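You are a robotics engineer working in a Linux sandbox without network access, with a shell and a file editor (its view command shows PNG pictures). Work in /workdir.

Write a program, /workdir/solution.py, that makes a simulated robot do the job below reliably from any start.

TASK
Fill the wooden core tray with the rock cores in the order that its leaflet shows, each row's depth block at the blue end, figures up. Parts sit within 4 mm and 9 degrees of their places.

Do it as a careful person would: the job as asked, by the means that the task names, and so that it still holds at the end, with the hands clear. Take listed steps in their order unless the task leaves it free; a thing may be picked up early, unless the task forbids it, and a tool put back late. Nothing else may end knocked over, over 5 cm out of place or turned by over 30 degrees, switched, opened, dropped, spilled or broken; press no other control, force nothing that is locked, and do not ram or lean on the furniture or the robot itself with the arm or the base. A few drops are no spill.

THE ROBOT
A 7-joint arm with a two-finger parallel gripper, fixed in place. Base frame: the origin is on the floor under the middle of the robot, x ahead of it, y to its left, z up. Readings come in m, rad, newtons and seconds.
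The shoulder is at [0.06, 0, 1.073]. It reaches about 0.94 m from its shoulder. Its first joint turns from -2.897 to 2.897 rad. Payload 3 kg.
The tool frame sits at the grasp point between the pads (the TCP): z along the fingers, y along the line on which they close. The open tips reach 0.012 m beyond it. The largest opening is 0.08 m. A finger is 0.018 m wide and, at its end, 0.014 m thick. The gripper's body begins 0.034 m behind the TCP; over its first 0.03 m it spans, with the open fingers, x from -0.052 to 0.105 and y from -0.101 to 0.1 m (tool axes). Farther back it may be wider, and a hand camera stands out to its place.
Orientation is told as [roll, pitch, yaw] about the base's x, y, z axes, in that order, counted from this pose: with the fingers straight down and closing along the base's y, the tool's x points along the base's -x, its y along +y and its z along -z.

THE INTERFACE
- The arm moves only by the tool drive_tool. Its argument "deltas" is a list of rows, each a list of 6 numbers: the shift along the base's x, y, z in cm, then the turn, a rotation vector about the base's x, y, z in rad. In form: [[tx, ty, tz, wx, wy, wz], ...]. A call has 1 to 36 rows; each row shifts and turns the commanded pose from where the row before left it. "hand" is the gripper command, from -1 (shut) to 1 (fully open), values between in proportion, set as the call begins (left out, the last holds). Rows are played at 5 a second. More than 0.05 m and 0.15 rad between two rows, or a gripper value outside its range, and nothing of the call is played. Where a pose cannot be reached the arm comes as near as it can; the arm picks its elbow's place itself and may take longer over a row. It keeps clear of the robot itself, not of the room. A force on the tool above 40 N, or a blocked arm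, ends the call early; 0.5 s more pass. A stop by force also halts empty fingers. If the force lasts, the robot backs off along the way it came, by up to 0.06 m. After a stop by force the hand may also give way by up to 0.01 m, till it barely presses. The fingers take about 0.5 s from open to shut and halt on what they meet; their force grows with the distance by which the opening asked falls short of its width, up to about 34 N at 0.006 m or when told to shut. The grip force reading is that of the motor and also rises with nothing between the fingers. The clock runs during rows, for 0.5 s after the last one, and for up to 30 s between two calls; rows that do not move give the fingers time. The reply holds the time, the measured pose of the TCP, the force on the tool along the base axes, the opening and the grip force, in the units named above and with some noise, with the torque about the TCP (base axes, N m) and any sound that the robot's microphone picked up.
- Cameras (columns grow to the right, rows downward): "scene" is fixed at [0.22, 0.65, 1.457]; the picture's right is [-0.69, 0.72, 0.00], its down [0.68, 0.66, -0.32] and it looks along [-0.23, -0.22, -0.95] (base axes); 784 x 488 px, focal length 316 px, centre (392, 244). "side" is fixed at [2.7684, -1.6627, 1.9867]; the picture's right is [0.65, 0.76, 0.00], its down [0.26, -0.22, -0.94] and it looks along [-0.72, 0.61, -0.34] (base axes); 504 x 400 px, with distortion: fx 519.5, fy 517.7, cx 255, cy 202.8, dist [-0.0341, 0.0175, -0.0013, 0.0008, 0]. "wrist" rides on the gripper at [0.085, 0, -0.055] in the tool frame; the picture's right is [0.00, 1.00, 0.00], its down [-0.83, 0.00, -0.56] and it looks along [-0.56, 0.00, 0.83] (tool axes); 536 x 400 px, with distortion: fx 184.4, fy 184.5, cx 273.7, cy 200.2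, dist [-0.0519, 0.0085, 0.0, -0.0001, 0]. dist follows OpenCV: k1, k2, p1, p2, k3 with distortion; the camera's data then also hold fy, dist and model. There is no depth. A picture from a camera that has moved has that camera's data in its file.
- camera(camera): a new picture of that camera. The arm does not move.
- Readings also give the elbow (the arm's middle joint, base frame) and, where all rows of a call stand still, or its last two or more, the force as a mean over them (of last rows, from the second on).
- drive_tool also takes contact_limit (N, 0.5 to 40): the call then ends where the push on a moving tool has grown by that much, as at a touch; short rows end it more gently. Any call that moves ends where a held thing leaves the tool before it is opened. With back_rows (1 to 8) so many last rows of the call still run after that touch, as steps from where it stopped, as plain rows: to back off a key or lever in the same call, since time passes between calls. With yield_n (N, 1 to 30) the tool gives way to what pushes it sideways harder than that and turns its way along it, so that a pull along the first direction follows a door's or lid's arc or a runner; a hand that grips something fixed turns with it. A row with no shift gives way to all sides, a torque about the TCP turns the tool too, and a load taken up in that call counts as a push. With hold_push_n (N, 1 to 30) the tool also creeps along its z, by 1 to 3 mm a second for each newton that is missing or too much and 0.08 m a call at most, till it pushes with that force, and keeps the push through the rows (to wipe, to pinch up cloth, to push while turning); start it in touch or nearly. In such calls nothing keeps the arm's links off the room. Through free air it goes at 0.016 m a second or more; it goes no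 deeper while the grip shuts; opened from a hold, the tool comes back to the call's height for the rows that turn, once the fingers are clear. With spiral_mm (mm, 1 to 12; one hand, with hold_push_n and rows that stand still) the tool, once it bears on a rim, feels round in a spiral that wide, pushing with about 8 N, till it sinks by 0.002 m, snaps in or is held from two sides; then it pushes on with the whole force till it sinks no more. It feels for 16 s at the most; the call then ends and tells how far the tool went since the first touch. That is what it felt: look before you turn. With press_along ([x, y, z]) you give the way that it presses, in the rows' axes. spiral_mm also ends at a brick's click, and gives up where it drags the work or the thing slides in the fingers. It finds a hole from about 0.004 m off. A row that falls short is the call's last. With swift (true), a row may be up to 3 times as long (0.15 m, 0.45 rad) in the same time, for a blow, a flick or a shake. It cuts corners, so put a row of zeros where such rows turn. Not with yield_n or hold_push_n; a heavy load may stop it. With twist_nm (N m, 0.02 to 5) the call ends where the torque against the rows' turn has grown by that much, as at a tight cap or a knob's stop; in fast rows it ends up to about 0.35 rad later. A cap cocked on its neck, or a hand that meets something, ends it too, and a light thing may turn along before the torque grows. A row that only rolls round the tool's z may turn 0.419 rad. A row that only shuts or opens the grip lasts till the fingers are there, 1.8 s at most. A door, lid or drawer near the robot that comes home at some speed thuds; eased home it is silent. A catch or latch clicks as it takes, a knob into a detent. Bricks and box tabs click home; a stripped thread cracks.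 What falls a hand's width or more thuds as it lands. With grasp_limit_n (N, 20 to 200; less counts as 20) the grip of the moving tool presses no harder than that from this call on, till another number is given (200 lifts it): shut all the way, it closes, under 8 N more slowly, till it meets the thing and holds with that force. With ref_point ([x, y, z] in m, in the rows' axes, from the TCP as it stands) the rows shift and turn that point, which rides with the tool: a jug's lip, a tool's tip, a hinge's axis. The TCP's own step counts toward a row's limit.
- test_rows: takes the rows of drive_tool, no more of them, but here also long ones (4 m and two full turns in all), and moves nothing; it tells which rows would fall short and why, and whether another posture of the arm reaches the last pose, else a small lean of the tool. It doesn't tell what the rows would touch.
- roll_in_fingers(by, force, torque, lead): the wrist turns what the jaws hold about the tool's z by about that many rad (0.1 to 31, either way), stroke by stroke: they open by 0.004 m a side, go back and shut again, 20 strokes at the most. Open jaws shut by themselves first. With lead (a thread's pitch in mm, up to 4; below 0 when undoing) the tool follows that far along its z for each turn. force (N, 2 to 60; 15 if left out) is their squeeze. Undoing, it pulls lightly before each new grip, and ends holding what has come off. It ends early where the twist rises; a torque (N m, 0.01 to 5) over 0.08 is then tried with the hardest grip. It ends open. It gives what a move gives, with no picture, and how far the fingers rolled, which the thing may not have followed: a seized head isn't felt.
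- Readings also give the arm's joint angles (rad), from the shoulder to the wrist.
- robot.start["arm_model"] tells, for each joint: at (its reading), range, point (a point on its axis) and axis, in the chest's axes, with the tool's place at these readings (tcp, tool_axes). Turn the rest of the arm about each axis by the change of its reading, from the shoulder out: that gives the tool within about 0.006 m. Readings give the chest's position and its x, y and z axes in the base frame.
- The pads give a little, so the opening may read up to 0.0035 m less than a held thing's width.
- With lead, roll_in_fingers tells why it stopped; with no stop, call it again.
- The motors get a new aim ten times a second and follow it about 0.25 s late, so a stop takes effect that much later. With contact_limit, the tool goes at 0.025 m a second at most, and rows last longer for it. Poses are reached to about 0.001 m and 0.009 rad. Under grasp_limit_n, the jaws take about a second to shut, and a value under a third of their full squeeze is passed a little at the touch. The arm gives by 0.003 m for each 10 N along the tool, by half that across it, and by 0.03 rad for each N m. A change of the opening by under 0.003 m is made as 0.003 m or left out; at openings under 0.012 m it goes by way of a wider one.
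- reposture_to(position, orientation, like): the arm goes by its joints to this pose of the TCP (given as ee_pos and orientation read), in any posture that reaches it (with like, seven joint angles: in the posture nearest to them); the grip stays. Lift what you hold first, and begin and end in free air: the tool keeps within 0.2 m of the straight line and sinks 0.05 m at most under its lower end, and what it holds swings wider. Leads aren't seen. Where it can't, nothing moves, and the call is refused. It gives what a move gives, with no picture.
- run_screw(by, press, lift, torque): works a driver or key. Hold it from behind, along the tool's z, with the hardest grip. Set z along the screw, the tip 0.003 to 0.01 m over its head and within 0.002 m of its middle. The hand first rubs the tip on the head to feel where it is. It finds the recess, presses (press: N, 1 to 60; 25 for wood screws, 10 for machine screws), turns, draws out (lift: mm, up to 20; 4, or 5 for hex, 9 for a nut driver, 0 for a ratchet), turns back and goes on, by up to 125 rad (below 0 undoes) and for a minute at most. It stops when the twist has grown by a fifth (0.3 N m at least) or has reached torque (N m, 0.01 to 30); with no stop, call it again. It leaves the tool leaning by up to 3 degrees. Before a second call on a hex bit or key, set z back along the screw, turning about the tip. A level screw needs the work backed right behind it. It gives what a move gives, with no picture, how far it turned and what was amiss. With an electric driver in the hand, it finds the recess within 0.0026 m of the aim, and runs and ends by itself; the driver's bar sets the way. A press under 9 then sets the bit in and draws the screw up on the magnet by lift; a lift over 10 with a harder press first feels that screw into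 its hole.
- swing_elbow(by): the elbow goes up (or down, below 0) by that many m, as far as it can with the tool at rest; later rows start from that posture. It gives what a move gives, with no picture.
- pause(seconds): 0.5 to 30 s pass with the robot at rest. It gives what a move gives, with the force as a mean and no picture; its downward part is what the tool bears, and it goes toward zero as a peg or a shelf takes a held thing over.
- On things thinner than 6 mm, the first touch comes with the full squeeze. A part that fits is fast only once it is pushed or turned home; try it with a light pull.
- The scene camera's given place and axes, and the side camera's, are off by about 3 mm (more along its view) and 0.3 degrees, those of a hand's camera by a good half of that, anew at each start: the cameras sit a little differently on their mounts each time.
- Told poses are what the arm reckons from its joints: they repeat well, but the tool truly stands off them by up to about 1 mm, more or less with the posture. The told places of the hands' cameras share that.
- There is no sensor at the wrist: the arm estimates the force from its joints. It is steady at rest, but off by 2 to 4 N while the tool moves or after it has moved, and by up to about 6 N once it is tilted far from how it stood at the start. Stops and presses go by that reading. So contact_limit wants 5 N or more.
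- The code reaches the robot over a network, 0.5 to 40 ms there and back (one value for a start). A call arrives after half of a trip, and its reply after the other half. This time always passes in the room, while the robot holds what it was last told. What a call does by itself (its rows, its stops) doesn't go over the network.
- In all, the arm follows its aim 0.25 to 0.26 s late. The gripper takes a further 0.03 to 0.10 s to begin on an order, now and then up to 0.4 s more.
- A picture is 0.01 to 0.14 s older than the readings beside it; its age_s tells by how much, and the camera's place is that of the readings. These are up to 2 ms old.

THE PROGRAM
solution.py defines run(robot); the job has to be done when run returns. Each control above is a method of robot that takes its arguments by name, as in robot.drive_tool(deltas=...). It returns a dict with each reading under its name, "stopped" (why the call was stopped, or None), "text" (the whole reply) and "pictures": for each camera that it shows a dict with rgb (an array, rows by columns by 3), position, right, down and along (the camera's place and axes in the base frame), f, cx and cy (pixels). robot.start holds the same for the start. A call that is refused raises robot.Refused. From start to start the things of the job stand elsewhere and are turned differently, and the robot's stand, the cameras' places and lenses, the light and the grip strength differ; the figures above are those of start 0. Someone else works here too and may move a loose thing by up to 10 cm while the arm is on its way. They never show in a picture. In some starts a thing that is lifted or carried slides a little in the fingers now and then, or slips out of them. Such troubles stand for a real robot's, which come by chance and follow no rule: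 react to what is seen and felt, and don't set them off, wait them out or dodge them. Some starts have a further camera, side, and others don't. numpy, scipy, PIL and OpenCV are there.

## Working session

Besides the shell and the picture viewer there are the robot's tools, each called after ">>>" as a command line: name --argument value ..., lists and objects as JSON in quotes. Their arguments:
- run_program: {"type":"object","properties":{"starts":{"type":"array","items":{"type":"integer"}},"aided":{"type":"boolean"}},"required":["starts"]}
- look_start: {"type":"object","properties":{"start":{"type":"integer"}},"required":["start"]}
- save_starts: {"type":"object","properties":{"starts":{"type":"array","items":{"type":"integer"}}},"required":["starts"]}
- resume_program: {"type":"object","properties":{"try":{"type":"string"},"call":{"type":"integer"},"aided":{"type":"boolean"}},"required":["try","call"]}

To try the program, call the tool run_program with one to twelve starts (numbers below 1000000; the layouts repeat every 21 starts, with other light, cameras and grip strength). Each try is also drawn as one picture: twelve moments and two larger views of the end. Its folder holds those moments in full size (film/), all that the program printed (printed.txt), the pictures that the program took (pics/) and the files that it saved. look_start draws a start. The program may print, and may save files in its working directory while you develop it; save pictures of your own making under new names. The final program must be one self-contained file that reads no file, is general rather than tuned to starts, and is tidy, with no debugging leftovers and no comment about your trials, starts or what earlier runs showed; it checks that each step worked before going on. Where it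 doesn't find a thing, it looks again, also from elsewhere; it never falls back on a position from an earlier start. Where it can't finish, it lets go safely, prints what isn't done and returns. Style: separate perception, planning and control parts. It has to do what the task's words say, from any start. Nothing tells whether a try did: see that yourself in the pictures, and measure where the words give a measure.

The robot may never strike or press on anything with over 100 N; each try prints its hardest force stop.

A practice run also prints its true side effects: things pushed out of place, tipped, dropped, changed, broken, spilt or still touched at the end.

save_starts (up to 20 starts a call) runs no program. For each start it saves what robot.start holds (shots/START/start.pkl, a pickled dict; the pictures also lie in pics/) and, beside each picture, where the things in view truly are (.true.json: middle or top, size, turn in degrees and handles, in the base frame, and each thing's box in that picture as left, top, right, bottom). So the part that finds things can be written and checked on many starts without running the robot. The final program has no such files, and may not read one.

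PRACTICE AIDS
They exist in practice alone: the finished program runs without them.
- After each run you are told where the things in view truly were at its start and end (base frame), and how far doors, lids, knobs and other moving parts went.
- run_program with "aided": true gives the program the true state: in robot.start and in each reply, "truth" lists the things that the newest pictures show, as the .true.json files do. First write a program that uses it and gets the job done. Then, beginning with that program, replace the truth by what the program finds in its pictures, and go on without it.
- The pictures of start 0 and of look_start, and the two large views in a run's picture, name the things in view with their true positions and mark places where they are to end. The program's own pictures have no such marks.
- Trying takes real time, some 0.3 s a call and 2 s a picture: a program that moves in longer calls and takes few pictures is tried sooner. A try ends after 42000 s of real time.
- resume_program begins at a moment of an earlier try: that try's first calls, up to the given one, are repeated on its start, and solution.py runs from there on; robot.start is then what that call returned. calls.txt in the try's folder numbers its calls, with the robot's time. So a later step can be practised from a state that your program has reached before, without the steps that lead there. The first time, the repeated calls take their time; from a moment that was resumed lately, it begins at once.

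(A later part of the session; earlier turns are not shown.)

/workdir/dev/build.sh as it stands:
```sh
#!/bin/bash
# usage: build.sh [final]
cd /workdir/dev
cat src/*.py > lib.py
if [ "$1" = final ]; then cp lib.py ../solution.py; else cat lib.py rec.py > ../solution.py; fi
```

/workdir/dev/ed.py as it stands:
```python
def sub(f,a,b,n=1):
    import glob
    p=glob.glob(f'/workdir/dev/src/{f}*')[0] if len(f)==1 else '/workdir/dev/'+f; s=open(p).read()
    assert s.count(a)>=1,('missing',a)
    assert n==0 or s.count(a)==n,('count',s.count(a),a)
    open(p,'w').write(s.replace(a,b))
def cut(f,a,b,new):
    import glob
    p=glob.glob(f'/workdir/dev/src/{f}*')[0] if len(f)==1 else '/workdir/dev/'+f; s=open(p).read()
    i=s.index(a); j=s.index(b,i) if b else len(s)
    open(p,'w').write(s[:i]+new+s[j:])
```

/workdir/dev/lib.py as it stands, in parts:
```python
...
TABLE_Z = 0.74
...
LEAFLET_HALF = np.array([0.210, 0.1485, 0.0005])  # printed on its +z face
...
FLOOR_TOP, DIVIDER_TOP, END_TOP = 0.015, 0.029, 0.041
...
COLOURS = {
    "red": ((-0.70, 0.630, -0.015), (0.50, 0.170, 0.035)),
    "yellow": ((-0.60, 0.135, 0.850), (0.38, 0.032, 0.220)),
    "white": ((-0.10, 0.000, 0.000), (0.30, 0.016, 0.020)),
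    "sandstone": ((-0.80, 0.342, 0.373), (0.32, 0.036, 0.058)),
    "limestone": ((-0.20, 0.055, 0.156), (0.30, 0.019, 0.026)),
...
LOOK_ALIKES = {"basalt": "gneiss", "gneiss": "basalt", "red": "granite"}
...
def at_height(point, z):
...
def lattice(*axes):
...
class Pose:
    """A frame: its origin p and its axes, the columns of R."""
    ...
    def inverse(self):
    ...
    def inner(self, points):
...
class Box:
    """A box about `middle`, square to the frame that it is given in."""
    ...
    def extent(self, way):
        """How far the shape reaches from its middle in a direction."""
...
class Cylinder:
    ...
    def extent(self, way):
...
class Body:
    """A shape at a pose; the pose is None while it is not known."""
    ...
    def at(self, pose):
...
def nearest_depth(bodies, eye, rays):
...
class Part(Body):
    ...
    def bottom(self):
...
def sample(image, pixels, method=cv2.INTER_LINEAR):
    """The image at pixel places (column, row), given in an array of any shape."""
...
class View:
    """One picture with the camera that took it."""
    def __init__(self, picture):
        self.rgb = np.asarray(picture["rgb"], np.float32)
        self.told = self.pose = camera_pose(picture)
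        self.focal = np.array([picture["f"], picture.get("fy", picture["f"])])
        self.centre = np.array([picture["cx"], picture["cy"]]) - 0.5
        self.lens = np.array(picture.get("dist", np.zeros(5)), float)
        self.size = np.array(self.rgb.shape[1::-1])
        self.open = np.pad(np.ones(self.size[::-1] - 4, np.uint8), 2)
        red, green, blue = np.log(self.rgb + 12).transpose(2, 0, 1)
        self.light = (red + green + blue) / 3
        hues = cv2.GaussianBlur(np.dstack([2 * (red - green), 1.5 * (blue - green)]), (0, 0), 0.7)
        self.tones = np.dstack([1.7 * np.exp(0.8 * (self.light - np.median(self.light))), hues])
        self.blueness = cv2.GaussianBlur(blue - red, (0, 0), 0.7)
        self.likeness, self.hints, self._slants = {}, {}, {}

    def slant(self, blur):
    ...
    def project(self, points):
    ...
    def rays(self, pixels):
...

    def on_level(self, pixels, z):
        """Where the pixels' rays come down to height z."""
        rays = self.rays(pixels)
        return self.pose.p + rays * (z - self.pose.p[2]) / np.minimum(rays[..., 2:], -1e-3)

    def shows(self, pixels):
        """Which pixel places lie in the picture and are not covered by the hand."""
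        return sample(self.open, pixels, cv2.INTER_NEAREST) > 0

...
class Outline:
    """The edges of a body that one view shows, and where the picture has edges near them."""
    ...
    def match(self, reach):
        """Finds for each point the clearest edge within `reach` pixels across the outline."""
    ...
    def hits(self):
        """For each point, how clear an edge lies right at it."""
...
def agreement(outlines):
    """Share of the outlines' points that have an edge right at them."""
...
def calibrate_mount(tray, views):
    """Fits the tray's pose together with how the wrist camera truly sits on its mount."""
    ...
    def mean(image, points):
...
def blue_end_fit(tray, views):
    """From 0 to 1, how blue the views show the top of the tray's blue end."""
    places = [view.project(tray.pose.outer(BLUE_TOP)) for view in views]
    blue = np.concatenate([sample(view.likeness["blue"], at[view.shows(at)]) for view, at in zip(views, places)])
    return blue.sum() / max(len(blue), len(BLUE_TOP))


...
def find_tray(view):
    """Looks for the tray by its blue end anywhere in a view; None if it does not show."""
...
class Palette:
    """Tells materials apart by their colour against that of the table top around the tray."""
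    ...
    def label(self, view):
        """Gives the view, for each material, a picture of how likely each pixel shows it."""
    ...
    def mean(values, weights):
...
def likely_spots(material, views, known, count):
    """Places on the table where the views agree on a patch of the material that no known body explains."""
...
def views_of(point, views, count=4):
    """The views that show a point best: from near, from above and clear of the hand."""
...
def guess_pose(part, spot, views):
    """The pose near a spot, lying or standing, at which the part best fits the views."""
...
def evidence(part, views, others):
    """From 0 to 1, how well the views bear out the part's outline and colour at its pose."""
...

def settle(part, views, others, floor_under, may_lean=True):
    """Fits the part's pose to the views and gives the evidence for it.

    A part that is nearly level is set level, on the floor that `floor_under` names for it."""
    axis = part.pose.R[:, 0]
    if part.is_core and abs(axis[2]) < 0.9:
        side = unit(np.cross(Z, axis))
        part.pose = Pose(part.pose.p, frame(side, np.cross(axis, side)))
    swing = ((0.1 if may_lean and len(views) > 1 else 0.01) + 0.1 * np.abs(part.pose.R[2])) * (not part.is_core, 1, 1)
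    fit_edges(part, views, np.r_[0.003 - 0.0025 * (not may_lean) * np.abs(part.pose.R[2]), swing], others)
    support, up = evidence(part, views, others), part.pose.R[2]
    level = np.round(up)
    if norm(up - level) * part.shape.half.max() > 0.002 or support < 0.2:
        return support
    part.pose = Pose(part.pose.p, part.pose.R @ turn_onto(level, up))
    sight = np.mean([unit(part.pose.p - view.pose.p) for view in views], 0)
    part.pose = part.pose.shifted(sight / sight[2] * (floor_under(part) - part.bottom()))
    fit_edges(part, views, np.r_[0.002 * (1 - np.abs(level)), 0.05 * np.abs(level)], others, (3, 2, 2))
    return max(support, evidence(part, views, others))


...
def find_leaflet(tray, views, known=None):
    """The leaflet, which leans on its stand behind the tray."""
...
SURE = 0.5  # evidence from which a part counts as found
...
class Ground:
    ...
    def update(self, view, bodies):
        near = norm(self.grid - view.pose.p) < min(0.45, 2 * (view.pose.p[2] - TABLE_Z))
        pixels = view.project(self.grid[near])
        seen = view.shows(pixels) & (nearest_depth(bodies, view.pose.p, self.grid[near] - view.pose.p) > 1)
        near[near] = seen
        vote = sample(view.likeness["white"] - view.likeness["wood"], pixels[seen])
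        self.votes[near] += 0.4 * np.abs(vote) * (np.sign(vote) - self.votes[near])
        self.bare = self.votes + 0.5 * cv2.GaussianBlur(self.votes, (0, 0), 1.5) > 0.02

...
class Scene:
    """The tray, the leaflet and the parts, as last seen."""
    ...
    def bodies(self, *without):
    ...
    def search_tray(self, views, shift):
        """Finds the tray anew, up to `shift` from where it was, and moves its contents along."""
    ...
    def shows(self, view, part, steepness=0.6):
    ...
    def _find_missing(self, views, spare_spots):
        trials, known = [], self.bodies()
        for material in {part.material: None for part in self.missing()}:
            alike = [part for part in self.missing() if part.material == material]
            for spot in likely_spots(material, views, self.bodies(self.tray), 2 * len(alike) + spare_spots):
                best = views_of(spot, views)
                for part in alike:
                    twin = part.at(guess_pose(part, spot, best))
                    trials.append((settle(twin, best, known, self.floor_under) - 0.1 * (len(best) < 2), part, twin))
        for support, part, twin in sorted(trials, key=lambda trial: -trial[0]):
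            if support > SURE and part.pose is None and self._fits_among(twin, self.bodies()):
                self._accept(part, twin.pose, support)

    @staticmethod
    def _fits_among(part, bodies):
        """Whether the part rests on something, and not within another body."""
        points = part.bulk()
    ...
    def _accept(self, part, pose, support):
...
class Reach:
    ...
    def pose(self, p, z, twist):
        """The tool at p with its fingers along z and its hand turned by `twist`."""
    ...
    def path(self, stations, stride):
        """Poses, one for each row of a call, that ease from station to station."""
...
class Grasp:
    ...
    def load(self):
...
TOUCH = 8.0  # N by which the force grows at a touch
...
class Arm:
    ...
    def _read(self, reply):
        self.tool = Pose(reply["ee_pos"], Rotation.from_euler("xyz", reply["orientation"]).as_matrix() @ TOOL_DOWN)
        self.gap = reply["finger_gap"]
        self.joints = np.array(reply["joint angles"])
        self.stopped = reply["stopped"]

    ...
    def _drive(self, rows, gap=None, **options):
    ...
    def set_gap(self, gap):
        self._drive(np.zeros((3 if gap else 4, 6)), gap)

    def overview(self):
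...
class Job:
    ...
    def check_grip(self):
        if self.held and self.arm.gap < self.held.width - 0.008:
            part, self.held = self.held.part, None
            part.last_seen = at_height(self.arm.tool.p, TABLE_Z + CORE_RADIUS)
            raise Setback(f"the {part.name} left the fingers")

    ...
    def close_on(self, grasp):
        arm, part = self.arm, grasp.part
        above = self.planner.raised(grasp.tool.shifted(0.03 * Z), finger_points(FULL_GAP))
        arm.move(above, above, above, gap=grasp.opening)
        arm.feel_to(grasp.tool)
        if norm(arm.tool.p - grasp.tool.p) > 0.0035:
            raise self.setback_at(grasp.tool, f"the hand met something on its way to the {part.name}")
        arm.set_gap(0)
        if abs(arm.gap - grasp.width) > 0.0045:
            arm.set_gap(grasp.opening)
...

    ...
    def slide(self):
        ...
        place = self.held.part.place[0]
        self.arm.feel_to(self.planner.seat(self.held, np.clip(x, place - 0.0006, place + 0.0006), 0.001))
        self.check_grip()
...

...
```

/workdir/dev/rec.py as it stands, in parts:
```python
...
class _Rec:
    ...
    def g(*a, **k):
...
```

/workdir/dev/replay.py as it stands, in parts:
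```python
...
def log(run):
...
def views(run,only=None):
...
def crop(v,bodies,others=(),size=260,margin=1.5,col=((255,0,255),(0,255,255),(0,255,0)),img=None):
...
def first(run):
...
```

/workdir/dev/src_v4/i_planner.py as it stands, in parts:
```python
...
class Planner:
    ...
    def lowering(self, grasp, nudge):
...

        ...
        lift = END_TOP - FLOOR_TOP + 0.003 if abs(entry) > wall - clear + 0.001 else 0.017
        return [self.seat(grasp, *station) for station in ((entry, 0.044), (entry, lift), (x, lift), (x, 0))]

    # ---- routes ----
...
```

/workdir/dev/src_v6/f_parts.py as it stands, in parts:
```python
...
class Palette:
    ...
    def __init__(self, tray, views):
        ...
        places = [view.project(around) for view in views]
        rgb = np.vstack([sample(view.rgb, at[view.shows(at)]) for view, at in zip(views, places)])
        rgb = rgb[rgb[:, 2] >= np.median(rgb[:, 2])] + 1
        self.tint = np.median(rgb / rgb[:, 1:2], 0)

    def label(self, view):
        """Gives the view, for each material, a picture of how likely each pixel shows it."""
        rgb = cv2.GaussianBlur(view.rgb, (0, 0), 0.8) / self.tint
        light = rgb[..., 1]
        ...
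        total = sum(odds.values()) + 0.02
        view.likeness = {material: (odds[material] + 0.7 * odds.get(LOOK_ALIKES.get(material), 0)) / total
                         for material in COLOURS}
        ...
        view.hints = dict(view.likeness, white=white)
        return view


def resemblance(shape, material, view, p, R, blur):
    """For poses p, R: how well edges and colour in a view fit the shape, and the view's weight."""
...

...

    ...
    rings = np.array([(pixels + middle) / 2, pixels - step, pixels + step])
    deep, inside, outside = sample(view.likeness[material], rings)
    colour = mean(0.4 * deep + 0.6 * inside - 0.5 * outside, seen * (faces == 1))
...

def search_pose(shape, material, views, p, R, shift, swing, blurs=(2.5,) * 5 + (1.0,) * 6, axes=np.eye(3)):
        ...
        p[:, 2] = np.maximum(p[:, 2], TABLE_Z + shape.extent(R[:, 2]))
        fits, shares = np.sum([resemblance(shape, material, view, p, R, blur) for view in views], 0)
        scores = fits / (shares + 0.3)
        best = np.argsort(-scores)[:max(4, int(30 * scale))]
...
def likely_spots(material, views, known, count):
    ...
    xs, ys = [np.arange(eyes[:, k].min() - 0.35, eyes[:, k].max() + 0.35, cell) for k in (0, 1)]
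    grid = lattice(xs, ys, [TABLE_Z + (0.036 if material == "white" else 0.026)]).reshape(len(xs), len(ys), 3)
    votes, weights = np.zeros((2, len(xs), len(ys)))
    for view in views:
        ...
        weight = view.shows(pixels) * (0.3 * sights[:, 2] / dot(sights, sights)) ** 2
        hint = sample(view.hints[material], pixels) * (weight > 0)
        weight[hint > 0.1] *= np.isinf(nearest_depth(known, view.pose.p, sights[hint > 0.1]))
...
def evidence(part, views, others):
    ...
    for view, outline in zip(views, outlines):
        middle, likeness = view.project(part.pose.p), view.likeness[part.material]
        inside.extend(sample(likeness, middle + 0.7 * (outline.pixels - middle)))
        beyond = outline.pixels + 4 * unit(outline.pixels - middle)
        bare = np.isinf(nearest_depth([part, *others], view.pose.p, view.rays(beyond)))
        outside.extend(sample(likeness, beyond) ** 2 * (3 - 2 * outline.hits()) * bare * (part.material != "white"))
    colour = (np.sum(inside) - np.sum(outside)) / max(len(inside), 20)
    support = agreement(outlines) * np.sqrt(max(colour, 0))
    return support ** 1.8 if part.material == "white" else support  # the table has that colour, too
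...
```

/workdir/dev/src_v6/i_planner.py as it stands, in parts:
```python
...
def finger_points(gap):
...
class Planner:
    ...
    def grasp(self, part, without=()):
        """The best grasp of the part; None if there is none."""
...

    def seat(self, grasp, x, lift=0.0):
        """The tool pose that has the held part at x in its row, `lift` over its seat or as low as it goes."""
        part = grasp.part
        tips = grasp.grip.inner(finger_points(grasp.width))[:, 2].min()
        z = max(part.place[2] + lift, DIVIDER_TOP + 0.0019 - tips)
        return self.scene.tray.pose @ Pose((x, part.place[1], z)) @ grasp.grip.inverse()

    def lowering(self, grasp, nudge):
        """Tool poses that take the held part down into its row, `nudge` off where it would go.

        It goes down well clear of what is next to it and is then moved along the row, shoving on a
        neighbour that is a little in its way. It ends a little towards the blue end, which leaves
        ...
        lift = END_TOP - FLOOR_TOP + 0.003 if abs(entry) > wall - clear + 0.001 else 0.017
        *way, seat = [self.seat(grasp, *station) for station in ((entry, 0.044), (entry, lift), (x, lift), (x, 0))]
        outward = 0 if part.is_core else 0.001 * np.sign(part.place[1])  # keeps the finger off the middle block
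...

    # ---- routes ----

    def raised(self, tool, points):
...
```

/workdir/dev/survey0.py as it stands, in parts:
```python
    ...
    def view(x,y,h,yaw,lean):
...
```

```bash
cd /workdir/dev; cat > /tmp/e.py <<'E'
import sys; sys.path.insert(0,'/workdir/dev')
from ed import *
sub('c','''        self.rgb = np.asarray(picture["rgb"], np.float32)''','''        self.rgb = np.asarray(picture["rgb"], np.uint8)''')
sub('c','''np.log(self.rgb + 12).transpose(2, 0, 1)''','''np.log(np.float32(self.rgb) + 12).transpose(2, 0, 1)''')
sub('c','''        self.likeness, self.hints, self._slants = {}, {}, {}
''','''        self._layers, self._slants = {}, {}

    def set_likeness(self, material, image):
        self._layers[material] = np.uint8(255 * image + 0.5)

    def likeness(self, material, pixels):
        """From 0 to 1, how likely it is that the pixel places show the material."""
        return sample(self._layers[material], pixels) / np.float32(255)
''')
cut('c','    def on_level(','    def shows(','')
sub('e','''sample(view.likeness["blue"], at[view.shows(at)])''','''view.likeness("blue", at[view.shows(at)])''')
sub('f','''        rgb = rgb[rgb[:, 2] >= np.median(rgb[:, 2])] + 1
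''','''        rgb = rgb[rgb[:, 2] >= np.median(rgb[:, 2])] + 1.0
''')
sub('f','sample(view.rgb, at[view.shows(at)])','sample(np.float32(view.rgb), at[view.shows(at)])')
sub('f',' + 1.0\n        self.tint',' + 1\n        self.tint')
sub('f','cv2.GaussianBlur(view.rgb, (0, 0), 0.8) / self.tint','cv2.GaussianBlur(np.float32(view.rgb), (0, 0), 0.8) / self.tint')
cut('f','        view.likeness = {material:','        return view\n','''        for material in COLOURS:
            view.set_likeness(material, (odds[material] + 0.7 * odds.get(LOOK_ALIKES.get(material), 0)) / total)
        white = odds["white"] / total
        bright = cv2.morphologyEx(light, cv2.MORPH_TOPHAT, np.ones((35, 35)))
        bright = cv2.morphologyEx(bright * white, cv2.MORPH_CLOSE, np.ones((7, 7)))
        figures = cv2.morphologyEx(light, cv2.MORPH_BLACKHAT, np.ones((5, 5)))
        figures = cv2.blur(figures * cv2.erode(cv2.blur(white, (7, 7)), np.ones((5, 5))), (7, 7))
        view.set_likeness("white block", np.clip((bright - 0.06) / 0.12, 0, 1) * np.clip(0.5 + figures / 0.08, 0, 1))
''')
sub('f','sample(view.likeness[material], rings)','view.likeness(material, rings)')
sub('f','sample(view.hints[material], pixels)','view.likeness(sought, pixels)')
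sub('f','''    grid = lattice(xs, ys, [TABLE_Z + (0.036 if material == "white" else 0.026)]).reshape(len(xs), len(ys), 3)
''','''    sought, height = ("white block", 0.036) if material == "white" else (material, 0.026)
    grid = lattice(xs, ys, [TABLE_Z + height]).reshape(len(xs), len(ys), 3)
''')
sub('f','''        middle, likeness = view.project(part.pose.p), view.likeness[part.material]
        inside.extend(sample(likeness, middle + 0.7 * (outline.pixels - middle)))
''','''        middle = view.project(part.pose.p)
        inside.extend(view.likeness(part.material, middle + 0.7 * (outline.pixels - middle)))
''')
sub('f','''        bare = np.isinf(nearest_depth([part, *others], view.pose.p, view.rays(beyond)))
        outside.extend(sample(likeness, beyond) ** 2 * (3 - 2 * outline.hits()) * bare * (part.material != "white"))
    colour = (np.sum(inside) - np.sum(outside)) / max(len(inside), 20)
''','''        bare = np.isinf(nearest_depth([part, *others], view.pose.p, view.rays(beyond)))
        outside.extend(view.likeness(part.material, beyond) ** 2 * (3 - 2 * outline.hits()) * bare)
    colour = (np.sum(inside) - np.sum(outside) * (part.material != "white")) / max(len(inside), 20)
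''')
sub('g','''sample(view.likeness["white"] - view.likeness["wood"], pixels[seen])''','''view.likeness("white", pixels[seen]) - view.likeness("wood", pixels[seen])''')
sub('f','''        fits, shares = np.sum([resemblance(shape, material, view, p, R, blur) for view in views], 0)
''','''        fits, shares = np.hstack([np.sum([resemblance(shape, material, view, p[k], R[k], blur) for view in views], 0)
                                  for k in np.array_split(np.arange(len(p)), len(p) // count)])
''')
E
python3 /tmp/e.py; ./build.sh; python3 mem.py 019_start63; grep -n "def resemblance" -B22 src/f_parts.py | head -40; python3 - <<'E'
import pickle
L=pickle.load(open('/workdir/shots/0/start.pkl','rb')); print(type(L['pictures']['wrist']['rgb']), getattr(L['pictures']['wrist']['rgb'],'dtype',None))
E
```

```text
import peak 79 now 79 0.5
views peak 170 now 170 0.7
find_tray peak 205 now 176 0.9
label peak 223 now 224 1.5
tray peak 231 now 231 3.6
leaflet peak 275 now 276 8.8
review peak 302 now 302 20.0
[]
25-        grey = (view.open > 0) & (np.ptp(rgb, axis=-1) < 0.08 * light) & (light > 0.8 * np.median(light))
26-        level = np.median(light[grey]) if grey.sum() > 500 else np.percentile(light, 90)
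27-        red, green, blue = np.log(rgb / max(level, 1) + 0.05).transpose(2, 0, 1)
28-        light = (red + green + blue) / 3
29-        colour = (light, red - green + 0.055 * light, green - blue + 0.09 * light)  # shade looks warmer
30-        odds = {}
31-        for material, (means, spreads) in COLOURS.items():
32-            square = sum(((value - mean) / spread) ** 2 for value, mean, spread in zip(colour, means, spreads))
33-            weight = (3 if material in ("white", "wood") else 1) / float(np.prod(spreads))
34-            odds[material] = weight * (1 + square / 8) ** -5.5
35-        total = sum(odds.values()) + 0.02
36-        for material in COLOURS:
37-            view.set_likeness(material, (odds[material] + 0.7 * odds.get(LOOK_ALIKES.get(material), 0)) / total)
38-        white = odds["white"] / total
39-        bright = cv2.morphologyEx(light, cv2.MORPH_TOPHAT, np.ones((35, 35)))
40-        bright = cv2.morphologyEx(bright * white, cv2.MORPH_CLOSE, np.ones((7, 7)))
41-        figures = cv2.morphologyEx(light, cv2.MORPH_BLACKHAT, np.ones((5, 5)))
42-        figures = cv2.blur(figures * cv2.erode(cv2.blur(white, (7, 7)), np.ones((5, 5))), (7, 7))
43-        view.set_likeness("white block", np.clip((bright - 0.06) / 0.12, 0, 1) * np.clip(0.5 + figures / 0.08, 0, 1))
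44-        return view
45-
46-
47:def resemblance(shape, material, view, p, R, blur):
<class 'numpy.ndarray'> uint8
```

```bash
cd /workdir/dev; cat d.sh; cat rep.py; python3 - <<'E'
import pickle,glob,numpy as np
for f in sorted(glob.glob('/workdir/runs/01[3-9]_*/log.pkl')):
    L=pickle.load(open(f,'rb'))
    for i,(n,kw,d) in enumerate(L):
        if n=='drive_tool' and d['stopped'] and 'hand' in kw and not np.any(kw['deltas']):
            print(f.split('/')[-2],i,kw['hand'],d['stopped'],d['finger_gap'],d['gripper_force'],np.round((np.array(d['ee_pos'])-L[i-1][2]['ee_pos'])*1e3,1),d['ft_force'])
E
```

```text
#!/bin/bash
# d.sh RUN a b
awk -F'[][]' -v a=$2 -v b=$3 '/^\[/ && $2>=a && $2<=b' /workdir/runs/$1/dbg.txt | grep -v Traceback | sed 's/  */ /g' | cut -c1-${4:-120}
"""short report of runs: python rep.py 009 [-v]"""
import sys,glob,re,os
from replay import *
for d in sorted(glob.glob(f'/workdir/runs/{sys.argv[1]}*'),key=os.path.getmtime):
    run=d.split('/')[-1]
    if not os.path.exists(d+'/dbg.txt'): print(run,'no dbg'); continue
    T=open(d+'/dbg.txt').read().split('\n'); print('==',run,T[-2])
    for l in T:
        if re.search(r'SETBACK|WOUND|FAILED|ASIDE|SLID|DRAGGED|MOVED|  short|Traceback|confirm \w+ False|held False|direct False|missing \[.+\]|leaflet None',l): print('  ',re.sub(r'stopped in row (\d+): (.{22}).* \[',r'row \1 \2 [',l)[:130])
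    L=pickle.load(open(d+'/log.pkl','rb')); st=L[-1][2].get('notes',{}).get('state')
    if not st: continue
    tray=Pose(*st['tray']); P=planned_parts(); tr={}
    for n,kw,r in L: tr.update({t['name']:t for t in r.get('truth',[])})
    m=np.array([(tray.inner(x[0])-p.place)*1000 if x else [99]*3 for p,x in zip(P,st['parts'])])
    print('   seen x',' '.join('%.1f'%v for v in m[:,0]),'max xy %.1f'%norm(m[:,:2]).max())
    if tr:
        t=np.array([(tray.inner(np.array(tr[tname(p)]['centre']))-p.place)*1000 for p in P]); print('   true x',' '.join('%.1f'%v for v in t[:,0]),'max %.1f'%norm(t).max(),'maxy %.1f'%abs(t[:,1]).max())
016_start42 76 -2.220446049250313e-16 stopped in row 1: the force on the tool passed its limit at 40 N (the readings are from after the stop); the commanded pose is now the measured one 0.04 0.1 [-0.3 -0.5  0.6] [0.6, 0.4, -1.0]
019_start66 282 -1.0 stopped in row 1: the force on the tool passed its limit at 40 N (the readings are from after the stop); the commanded pose is now the measured one 0.0357 37.6 [-0.2  0.  -0.1] [-1.3, 1.0, -0.4]
019_start66 310 -1.0 stopped in row 1: the force on the tool passed its limit at 40 N (the readings are from after the stop); the commanded pose is now the measured one 0.0357 37.0 [-0.2  0.   0. ] [-1.2, 0.8, -0.3]
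019_start72 71 -2.220446049250313e-16 stopped in row 2: the force on the tool passed its limit at 40 N (the readings are from after the stop); the commanded pose is now the measured one 0.0449 0.3 [-0.2  0.   0.2] [0.9, 0.1, 0.7]
```

```bash
cd /workdir/dev; ./d.sh 019_start66 274 330; python3 - <<'E'
import pickle,glob,numpy as np
L=pickle.load(open('/workdir/runs/019_start66/log.pkl','rb'))
for i in list(range(279,286))+list(range(308,313)):
    n,kw,d=L[i]
    if n=='drive_tool': print(i,kw.get('hand'),len(kw['deltas']),(d['stopped'] or '')[:60],d['finger_gap'],d['gripper_force'],d['ee_pos'],d['ft_force'])
# distribution of grip forces when holding
G=[]
for f in sorted(glob.glob('/workdir/runs/01[6-9]_*/log.pkl')):
    L=pickle.load(open(f,'rb')); h=1; g=[]
    for i,(n,kw,d) in enumerate(L):
        h=kw.get('hand',h)
        if n=='drive_tool' and h==-1 and d['finger_gap']>.012: g.append((d['gripper_force'],i,d['finger_gap']))
    print(f.split('/')[-2],sorted(g)[:3],np.median([x[0] for x in g]))
E
```

```text
[275] confirm lime72 True 2 [0.43, 0.41] 
[275] confirm schi80 True 3 [0.95, 0.94] 
[275] confirm basa68 True 1 [0.45, 0.45] 
[275] confirm gran40 True 2 [0.32, 0.28] 
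[275] review 3 missing []
[277] confirm schi80 True 1 [0.97, 0.99] 
[279] confirm schi80 True 1 [0.98, 0.97] 
[279] confirm schi80 True 2 [0.98, 0.96] 
[282] PICKED schi80 tilt 0 w [36.0, 44.0, 35.7] grip [0.0, -0.0, 5.8] twist 1.7 direct True
[283] short stopped in row 1: the held thing left the tool; the commanded pose is now the measured one [-0.1, 0.0, -60.5
[285] held False [0.0, 0.0, 0.0] [0.0, 0.0, 0.0] 
[285] PUT_IN FAILED
[286] ASIDE schi80 [0.2596, 0.0547, 0.0256]
[288] held False [0.0, 0.0, 0.0] [0.0, 0.0, -0.0] 
[297] confirm schi80 False 3 [0.0, 0.0] none
[297] SETBACK the 80 mm schist core is not where it was
[303] confirm lime72 True 2 [0.57, 0.57] 
[303] confirm basa68 True 2 [0.34, 0.33] 
[303] review 3 missing []
[305] confirm schi80 True 1 [0.97, 0.97] 
[307] confirm schi80 True 1 [0.97, 0.97] 
[307] confirm schi80 True 2 [0.99, 0.94] 
[310] PICKED schi80 tilt 0 w [36.0, 44.0, 35.7] grip [0.8, -0.0, 5.8] twist 1.7 direct True
[313] held False [0.0, 0.0, 0.0] [0.0, 0.0, -0.0] 
[313] PUT_IN FAILED
[314] ASIDE schi80 [0.2589, 0.0549, 0.0256]
[316] held False [0.0, 0.0, 0.0] [0.0, -0.0, -0.0] 
[325] confirm schi80 False 3 [0.0, 0.01] none
[325] SETBACK the 80 mm schist core is not where it was
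280 0.09999999999999987 4  0.0438 0.1 [0.5042, -0.1162, 0.8167] [-0.3, 1.9, -1.0]
281 None 16  0.0438 0.1 [0.5041, -0.1165, 0.7618] [-0.9, 1.1, -0.4]
282 -1.0 4 stopped in row 1: the force on the tool passed its limit at  0.0357 37.6 [0.5039, -0.1165, 0.7617] [-1.3, 1.0, -0.4]
283 None 9 stopped in row 1: the held thing left the tool; the commande 0.036 1.0 [0.5038, -0.1165, 0.7674] [-0.3, 1.1, -0.1]
284 None 18  0.0357 0.0 [0.6444, -0.0579, 0.8256] [-0.4, 0.6, -0.7]
308 0.09999999999999987 4  0.0438 0.0 [0.5049, -0.1166, 0.8159] [0.4, 1.3, -1.2]
309 None 16  0.0438 0.1 [0.505, -0.1159, 0.7617] [0.6, 1.4, -0.3]
310 -1.0 4 stopped in row 1: the force on the tool passed its limit at  0.0357 37.0 [0.5048, -0.1159, 0.7617] [-1.2, 0.8, -0.3]
311 None 9  0.0357 0.0 [0.5045, -0.1158, 0.8283] [-0.3, -0.1, -0.6]
312 None 11  0.0357 0.0 [0.6445, -0.0574, 0.8257] [-0.3, 0.9, -0.6]
016_start33 [(20.3, 294, 0.0359), (20.3, 397, 0.0359), (20.4, 58, 0.0359)] 21.0
016_start38 [(43.3, 75, 0.036), (43.3, 459, 0.0358), (43.4, 633, 0.0358)] 44.0
016_start39 [(35.9, 136, 0.0353), (36.2, 131, 0.0353), (36.5, 37, 0.036)] 37.0
016_start42 [(31.8, 111, 0.0355), (32.3, 70, 0.036), (32.3, 71, 0.036)] 33.0
016_start47 [(26.5, 141, 0.0357), (26.5, 185, 0.0357), (26.5, 218, 0.0357)] 27.0
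016_start48 [(29.1, 36, 0.036), (29.2, 328, 0.0358), (29.3, 71, 0.0374)] 30.0
017_start36 [(26.3, 212, 0.0359), (26.3, 230, 0.0357), (26.3, 293, 0.0357)] 27.0
018_start50 [(30.8, 74, 0.036), (31.2, 53, 0.036), (31.2, 71, 0.036)] 32.0
018_start53 [(22.3, 70, 0.036), (22.3, 211, 0.0357), (22.4, 88, 0.0357)] 23.0
018_start56 [(23.2, 54, 0.0359), (23.2, 183, 0.0359), (23.4, 155, 0.0359)] 24.0
018_start58 [(34.2, 190, 0.036), (34.2, 290, 0.0356), (34.2, 305, 0.0356)] 34.9
018_start59 [(40.2, 274, 0.0355), (40.3, 36, 0.036), (40.3, 210, 0.0358)] 41.0
018_start61 [(24.2, 307, 0.0355), (24.4, 255, 0.0359), (24.5, 109, 0.0359)] 25.0
019_start63 [(39.9, 191, 0.0354), (40.0, 193, 0.0354), (40.0, 195, 0.0354)] 41.0
019_start64 [(26.3, 184, 0.0356), (26.5, 36, 0.036), (26.5, 56, 0.036)] 27.0
019_start65 [(42.4, 166, 0.0355), (42.4, 187, 0.0357), (42.5, 57, 0.036)] 43.0
019_start66 [(0.0, 284, 0.0357), (0.0, 287, 0.0357), (0.0, 289, 0.0357)] 36.9
019_start67 [(26.3, 266, 0.0355), (26.3, 285, 0.0357), (26.4, 40, 0.0359)] 27.0
019_start69 [(40.2, 212, 0.0355), (40.3, 127, 0.0357), (40.4, 312, 0.0355)] 41.0
019_start70 [(28.3, 73, 0.0359), (28.4, 41, 0.0359), (28.4, 70, 0.0359)] 28.9
019_start72 [(30.3, 54, 0.036), (30.4, 41, 0.036), (30.4, 139, 0.0357)] 31.0
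019_start75 [(30.5, 82, 0.036), (30.6, 35, 0.036), (30.6, 192, 0.0357)] 31.0
019_start76 [(43.2, 261, 0.0356), (43.3, 246, 0.0356), (43.4, 277, 0.0356)] 44.0
```

```bash
cd /workdir/dev; cat > /tmp/e.py <<'E'
import sys; sys.path.insert(0,'/workdir/dev')
from ed import *
cut('i','    def seat(self','    def lowering(','''    def seat(self, grasp, x, lift=0.0):
        """The tool pose that has the held part at x in its row, `lift` over its seat or where it is let go.

        The fingers open with a jerk, so they stay off the walls and the parts in the next row."""
        part = grasp.part
        tips = grasp.grip.inner(finger_points(grasp.width))[:, 2].min()
        y = part.place[1] + (0 if lift else 0.001 * np.sign(part.place[1]))
        z = max(part.place[2] + lift, DIVIDER_TOP + (0.0019 if part.is_core else 0.008) - tips)
        return self.scene.tray.pose @ Pose((x, y, z)) @ grasp.grip.inverse()

''')
cut('i','        *way, seat = [self.seat','\n    # ---- routes','''        return [self.seat(grasp, *station) for station in ((entry, 0.044), (entry, lift), (x, lift), (x, 0))]
''')
sub('m','place + 0.0006), 0.001))','place + 0.0006)))')
sub('k','''        self.gap = reply["finger_gap"]
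''','''        self.gap, self.squeeze = reply["finger_gap"], reply["gripper_force"]
''')
sub('k','''        self._drive(np.zeros((3 if gap else 4, 6)), gap)
''','''        for _ in range(2):  # a stop by force halts the fingers
            self._drive(np.zeros((3 if gap else 4, 6)), gap)
            if not self.stopped:
                break

    def grips(self, width, within):
        return abs(self.gap - width) < within and self.squeeze > TOUCH
''')
sub('m','if self.held and self.arm.gap < self.held.width - 0.008:','if self.held and not self.arm.grips(self.held.width, 0.008):')
sub('m','if abs(arm.gap - grasp.width) > 0.0045:','if arm.stopped or not arm.grips(grasp.width, 0.0045):')
E
python3 /tmp/e.py; ./build.sh; grep -n "def lowering" -A22 src/i_planner.py; python3 -c "import lib"; (time python3 b7.py 019) 2>&1 | tail -15
```

```text
320:    def lowering(self, grasp, nudge):
321-        """Tool poses that take the held part down into its row, `nudge` off where it would go.
322-
323-        It goes down well clear of what is next to it and is then moved along the row, shoving on a
324-        neighbour that is a little in its way. It ends a little towards the blue end, which leaves
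325-        room for the row's last core."""
326-        part, clear = grasp.part, 0.004
327-        low, high = self.scene.room_for(part)
328-        wall = (ROW_LENGTH - part.length) / 2
329-        x = np.clip(low + 0.0005, part.place[0] - 0.0008, part.place[0])
330-        x = np.clip(x, -wall + 0.0015, wall - 0.0015) + nudge
331-        entry = np.clip(np.clip(x, -wall + clear, wall - clear), low + clear, high - clear)
332-        if high - low < 2 * clear:
333-            entry = (low + high) / 2 + nudge
334-        lift = END_TOP - FLOOR_TOP + 0.003 if abs(entry) > wall - clear + 0.001 else 0.017
335-        return [self.seat(grasp, *station) for station in ((entry, 0.044), (entry, lift), (x, lift), (x, 0))]
336-
337-    # ---- routes ----
338-
339-    def raised(self, tool, points):
340-        """The pose straight above, at which the hand and the given points of the tool are at carrying height."""
341-        return tool.shifted(Z * max(CARRY_Z - tool.outer(np.vstack([points, HAND_BODY]))[:, 2].min(), 0))
342-
019_start63 [0.97, 0.97] [0.96, 0.61, 0.0, 0.83, 0.69] [0.4149 0.4842 0.7403] [] [] 23s
019_start64 [0.93, 0.93] [0.99, 0.6, 0.01, 0.85, 0.7] [0.3428 0.4141 0.7391] [] [] 21s
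019_start65 [0.94, 0.94] [0.99, 0.56, 0.01, 0.85, 0.7] [0.3429 0.4842 0.7397] [] [] 20s
019_start66 [0.9, 0.9] [0.98, 0.53, 0.0, 0.86, 0.72] [0.6353 0.0497 0.7382] [] [] 23s
019_start67 [0.95, 0.95] [0.98, 0.6, 0.01, 0.84, 0.68] [0.6616 0.2372 0.74  ] [] [] 22s
019_start69 [0.93, 0.94] [0.96, 0.58, 0.0, 0.84, 0.7] [0.4851 0.4122 0.7407] [] [] 22s
019_start70 [0.95, 0.95] [0.98, 0.57, 0.0, 0.84, 0.69] [0.5353 0.1001 0.7398] [] [] 18s
019_start72 [0.88, 0.88] [0.99, 0.58, 0.03, 0.84, 0.69] [ 6.853e-01 -1.000e-04  7.388e-01] [] [] 19s
019_start75 [0.97, 0.97] [0.99, 0.62, 0.0, 0.84, 0.68] [ 0.5344 -0.0493  0.7396] [] [] 22s
019_start76 [0.91, 0.91] [0.98, 0.58, 0.0, 0.85, 0.7] [0.3432 0.4135 0.7391] ['whit'] [] 23s

real	3m35.276s
user	3m35.226s
sys	0m0.260s
```

```bash
cd /workdir/dev; cat > /tmp/e.py <<'E'
import sys; sys.path.insert(0,'/workdir/dev')
from ed import *
sub('k','''    def grips(self, width, within):
        return abs(self.gap - width) < within and self.squeeze > TOUCH
''','''    def grips(self, width):
        """Whether the fingers squeeze something that is at least so wide."""
        return self.gap > width and self.squeeze > TOUCH
''')
sub('m','self.arm.grips(self.held.width, 0.008)','self.arm.grips(self.held.width - 0.008)')
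sub('m','if arm.stopped or not arm.grips(grasp.width, 0.0045):','if arm.stopped or abs(arm.gap - grasp.width) > 0.0045:')
E
python3 /tmp/e.py; ./build.sh; grep review ../runs/019_start76/dbg.txt | head -3; cat > t11.py <<'E'
from replay import *
import lib,sys
L=first(sys.argv[1]); arm,sc,V=views(L[:29]); S=Scene()
S.tray.pose=find_tray(View(L[1][2]['pictures']['scene'])); S.palette=Palette(S.tray,V[:5]); [S.palette.label(v) for v in V]
for sh in (.02,.01):
    S.search_tray(V[:5],sh); m,fit=calibrate_mount(S.tray,V[:5])
for v in V: v.pose=v.told@m
S.table=S.tray.pose; S.leaflet=find_leaflet(S.tray,V)
w=[p for p in S.parts if p.material=='white'][0]
for spot in likely_spots('white',V,S.bodies(S.tray),11):
    best=views_of(spot,V); o=[]
    for k in range(3):
        t=w.at(guess_pose(w,spot,best)); o.append(round(float(settle(t,best,S.bodies(),S.floor_under)),2))
    print(np.round(spot,3),[v.call for v in best],o,np.round(t.pose.p,3))
E
python3 t11.py 019_start76; grep -n "PICKED whit" ../runs/019_start76/dbg.txt
```

```text
[28] review 13 missing []
[110] review 3 missing []
[125] review 3 missing ['sand40']
[0.339 0.21  0.776] [12, 14, 3, 10] [0.46, 0.45, 0.45] [0.342 0.212 0.759]
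[-0.211  0.58   0.776] [24, 22] [0.17, 0.12, 0.09] [-0.177  0.601  0.766]
[0.264 0.12  0.776] [14, 16, 7] [0.12, 0.03, 0.07] [0.312 0.128 0.765]
[0.299 0.03  0.776] [14, 16] [0.1, 0.11, 0.1] [0.33  0.03  0.772]
[0.034 0.075 0.776] [20, 14] [0.18, 0.23, 0.15] [0.045 0.075 0.782]
[0.049 0.39  0.776] [22, 20] [0.23, 0.37, 0.34] [0.047 0.383 0.775]
[-0.021  0.4    0.776] [22, 20] [0.06, 0.1, 0.17] [0.013 0.414 0.767]
[0.319 0.29  0.776] [12, 3, 14, 20] [0.06, 0.06, 0.06] [0.307 0.302 0.761]
[ 0.429 -0.085  0.776] [16] [0.41, 0.45, 0.49] [ 0.449 -0.086  0.763]
[0.074 0.1   0.776] [20, 14] [0.23, 0.19, 0.2] [0.064 0.082 0.766]
[-0.121  0.42   0.776] [22, 24, 20, 28] [0.1, 0.12, 0.03] [-0.086  0.401  0.771]
31:[69] PICKED whit tilt 0 w [36.0, 50.0, 36.0] grip [-2.7, 0.0, 12.4] twist -0.8 direct True
```

```bash
cd /workdir/dev; cat >> t11.py <<'E'
spot=likely_spots('white',V,S.bodies(S.tray),11)[0]; best=views_of(spot,V); t=w.at(guess_pose(w,spot,best)); settle(t,best,S.bodies(),S.floor_under)
print([round(float(evidence(t,[v],S.bodies())),2) for v in best],[round(float(agreement([Outline(v,t,S.bodies()).match(3)])),2) for v in best])
im=np.vstack([np.hstack([crop(v,[t]) for v in best]),np.hstack([crop(v,[t],img=np.dstack([v._layers['white']]*3)) for v in best])]); cv2.imwrite('o.png',im[...,::-1])
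E
python3 t11.py 019_start76 | tail -1
```

```text
[0.47, 0.41, 0.35, 0.57] [0.73, 0.7, 0.59, 0.87]
```

View /workdir/dev/o.png

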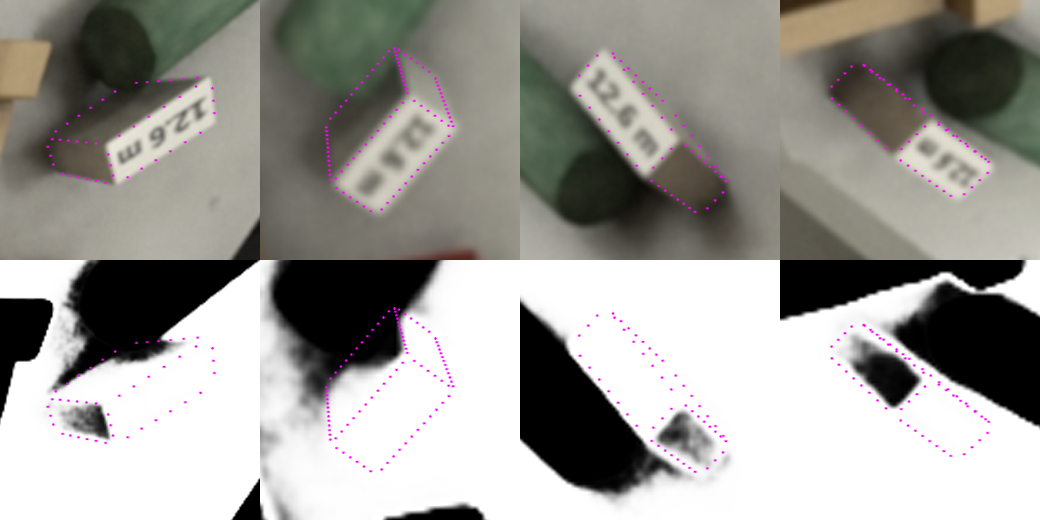

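```bash
cd /workdir/dev; grep "confirm whit" ../runs/019_start76/dbg.txt | head -5; cat > t12.py <<'E'
from replay import *
import lib,sys,os
for f in sorted(os.listdir('/tmp/first')):
    if not f.startswith(tuple(sys.argv[1:])): continue
    L=first(f[:-4]); arm,sc,V=views(L[:29]); S=Scene()
    if len(V)!=13: continue
    st=L[28][2]['notes']['state']; S.table=S.tray.pose=Pose(*st['tray']); S.leaflet=Body(Box(LEAFLET_HALF),Pose(*st['leaflet'])); S.palette=Palette.__new__(Palette); S.palette.tint=st['tint']
    for v in V: v.pose=v.told@Pose(*st['mount']); S.palette.label(v)
    w=[p for p in S.parts if p.material=='white'][0]; o=[]
    for spot in likely_spots('white',V,S.bodies(S.tray),11):
        best=views_of(spot,V)
        t=w.at(guess_pose(w,spot,best)); e=settle(t,best,S.bodies(),S.floor_under)
        if not S._fits_among(t,S.bodies()): continue
        top=at_height(t.pose.p,2*t.pose.p[2]-t.bottom())
        h=np.mean([v.likeness('white block',v.project(top+t.pose.R@np.array([0,k,0])*(1,1,0))) for v in best for k in(-.006,0,.006)])
        o.append((round(float(e),2),round(float(h),2),len(best)))
    print(f[:-4],sorted(o)[::-1][:4])
E
(python3 t12.py 019 018 > /tmp/a.txt &  python3 t12.py 016 015 014 > /tmp/b.txt; wait); cat /tmp/a.txt /tmp/b.txt
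```

```text
[47]      confirm whit True 1 [0.66, 0.66] 
[64]      confirm whit True 1 [1.0, 1.0] 
[66]      confirm whit True 1 [0.19, 0.16] 
[66]      confirm whit True 2 [0.23, 0.22] 
[79]      confirm whit True 1 [0.28, 0.28] 
018_start50 [(0.75, 1.0, 3), (0.41, 0.51, 1), (0.32, 0.24, 1), (0.23, 0.04, 1)]
018_start53 [(0.81, 1.0, 3), (0.48, 0.51, 1), (0.45, 0.5, 1), (0.41, 0.54, 1)]
018_start56 [(0.85, 1.0, 4), (0.39, 0.45, 1), (0.31, 0.52, 1), (0.18, 0.3, 2)]
018_start58 [(0.83, 0.99, 4), (0.58, 0.06, 1), (0.47, 0.51, 1), (0.38, 0.65, 1)]
018_start59 [(0.83, 1.0, 4), (0.35, 0.5, 1), (0.32, 0.6, 1), (0.27, 0.98, 1)]
018_start61 [(0.8, 1.0, 4), (0.66, 0.54, 1), (0.36, 0.37, 2), (0.36, 0.11, 1)]
019_start63 [(0.71, 0.89, 4), (0.51, 0.49, 1), (0.45, 0.51, 1), (0.2, 0.35, 2)]
019_start64 [(0.54, 1.0, 2), (0.52, 0.51, 1), (0.38, 0.51, 1), (0.12, 0.12, 3)]
019_start65 [(0.84, 1.0, 4), (0.41, 0.53, 1), (0.28, 0.53, 2), (0.27, 0.17, 2)]
019_start66 [(0.75, 1.0, 4), (0.32, 0.51, 1), (0.22, 0.13, 2), (0.21, 0.04, 1)]
019_start67 [(0.73, 1.0, 4), (0.57, 0.52, 1), (0.47, 0.5, 1), (0.31, 0.51, 1)]
019_start69 [(0.65, 1.0, 3), (0.37, 0.52, 2), (0.29, 0.49, 2), (0.19, 0.7, 3)]
019_start70 [(0.74, 1.0, 4), (0.45, 0.5, 1), (0.38, 0.0, 1), (0.35, 0.54, 1)]
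019_start72 [(0.63, 1.0, 4), (0.5, 0.51, 1), (0.41, 0.51, 2), (0.35, 0.51, 2)]
019_start75 [(0.65, 1.0, 4), (0.31, 0.6, 1), (0.3, 0.68, 1), (0.16, 0.62, 4)]
019_start76 [(0.45, 1.0, 4), (0.29, 0.21, 1), (0.21, 0.52, 2), (0.21, 0.47, 2)]
014_start2 [(0.87, 1.0, 4), (0.44, 0.13, 1), (0.31, 0.64, 4), (0.31, 0.53, 1)]
015_start28 [(0.79, 1.0, 4), (0.47, 0.5, 1), (0.33, 0.52, 2), (0.32, 0.0, 1)]
015_start30 [(0.71, 0.92, 4), (0.45, 0.51, 1), (0.45, 0.5, 2), (0.38, 0.51, 2)]
015_start31 [(0.69, 1.0, 4), (0.41, 0.55, 1), (0.36, 0.67, 1), (0.14, 0.66, 2)]
015_start36 [(0.82, 1.0, 4), (0.53, 0.52, 1), (0.36, 0.41, 2), (0.36, 0.34, 1)]
015_start40 [(0.65, 0.99, 4), (0.59, 0.5, 1), (0.48, 0.51, 1), (0.3, 0.04, 1)]
015_start41 [(0.74, 1.0, 4), (0.47, 0.5, 1), (0.36, 0.54, 1), (0.33, 0.51, 2)]
016_start33 [(0.82, 0.88, 4), (0.4, 0.11, 1), (0.34, 0.51, 1), (0.29, 0.69, 1)]
016_start38 [(0.77, 1.0, 4), (0.44, 0.5, 1), (0.33, 0.95, 1), (0.25, 0.13, 2)]
016_start39 [(0.69, 1.0, 4), (0.51, 0.52, 1), (0.45, 0.1, 1), (0.29, 0.7, 1)]
016_start42 [(0.79, 1.0, 4), (0.41, 0.51, 1), (0.4, 0.52, 1), (0.33, 0.29, 2)]
016_start47 [(0.65, 1.0, 4), (0.45, 0.5, 1), (0.34, 0.51, 1), (0.31, 0.16, 1)]
016_start48 [(0.63, 0.97, 3), (0.46, 0.52, 1), (0.37, 0.54, 1), (0.24, 0.54, 2)]
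```

```bash
cd /workdir/dev; cat > /tmp/e.py <<'E'
import sys; sys.path.insert(0,'/workdir/dev')
from ed import *
cut('f','    colour = (np.sum(inside) - np.sum(outside) *','\n\ndef settle','''    colour = (np.sum(inside) - np.sum(outside) * (part.material != "white")) / max(len(inside), 20)
    support = agreement(outlines) * np.sqrt(max(colour, 0))
    if part.material != "white":
        return support
    top = part.pose.p + Z * part.shape.extent(part.pose.R[2])
    figures = np.mean([view.likeness("white block", view.project(top)) for view in views])
    return support ** np.interp(figures, (0.6, 0.9), (1.8, 1.1))  # the table is white, too, but has no figures
''')
sub('g','''            if support > SURE and part.pose is None and self._fits_among(twin, self.bodies()):
                self._accept(part, twin.pose, support)
''','''            if support > SURE and part.pose is None and self._fits_among(twin, self.bodies()):
                self._accept(part, twin.pose, support)
        for support, part, twin in trials:
            if support > SURE - 0.15 and part.pose is None and self._fits_among(twin, self.bodies()):
                part.last_seen = twin.pose.p
''')
sub('g','''        for support, part, twin in sorted(trials, key=lambda trial: -trial[0]):
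''','''        trials.sort(key=lambda trial: trial[0])
        for support, part, twin in reversed(trials):
''')
E
python3 /tmp/e.py; ./build.sh; python3 t12.py 019_start7 019_start64 018_start61
```

```text
018_start61 [(0.88, 1.0, 4), (0.62, 0.54, 1), (0.41, 0.5, 2), (0.32, 0.75, 2)]
019_start64 [(0.69, 1.0, 2), (0.51, 0.48, 1), (0.3, 0.51, 1), (0.12, 0.67, 4)]
019_start70 [(0.83, 1.0, 4), (0.49, 0.55, 1), (0.39, 0.5, 1), (0.21, 0.4, 3)]
019_start72 [(0.74, 1.0, 4), (0.47, 0.5, 1), (0.39, 0.53, 2), (0.31, 0.51, 2)]
019_start75 [(0.78, 1.0, 4), (0.51, 0.68, 1), (0.44, 0.5, 1), (0.33, 0.0, 1)]
019_start76 [(0.62, 1.0, 4), (0.45, 0.22, 1), (0.41, 0.19, 2), (0.26, 0.75, 2)]
```

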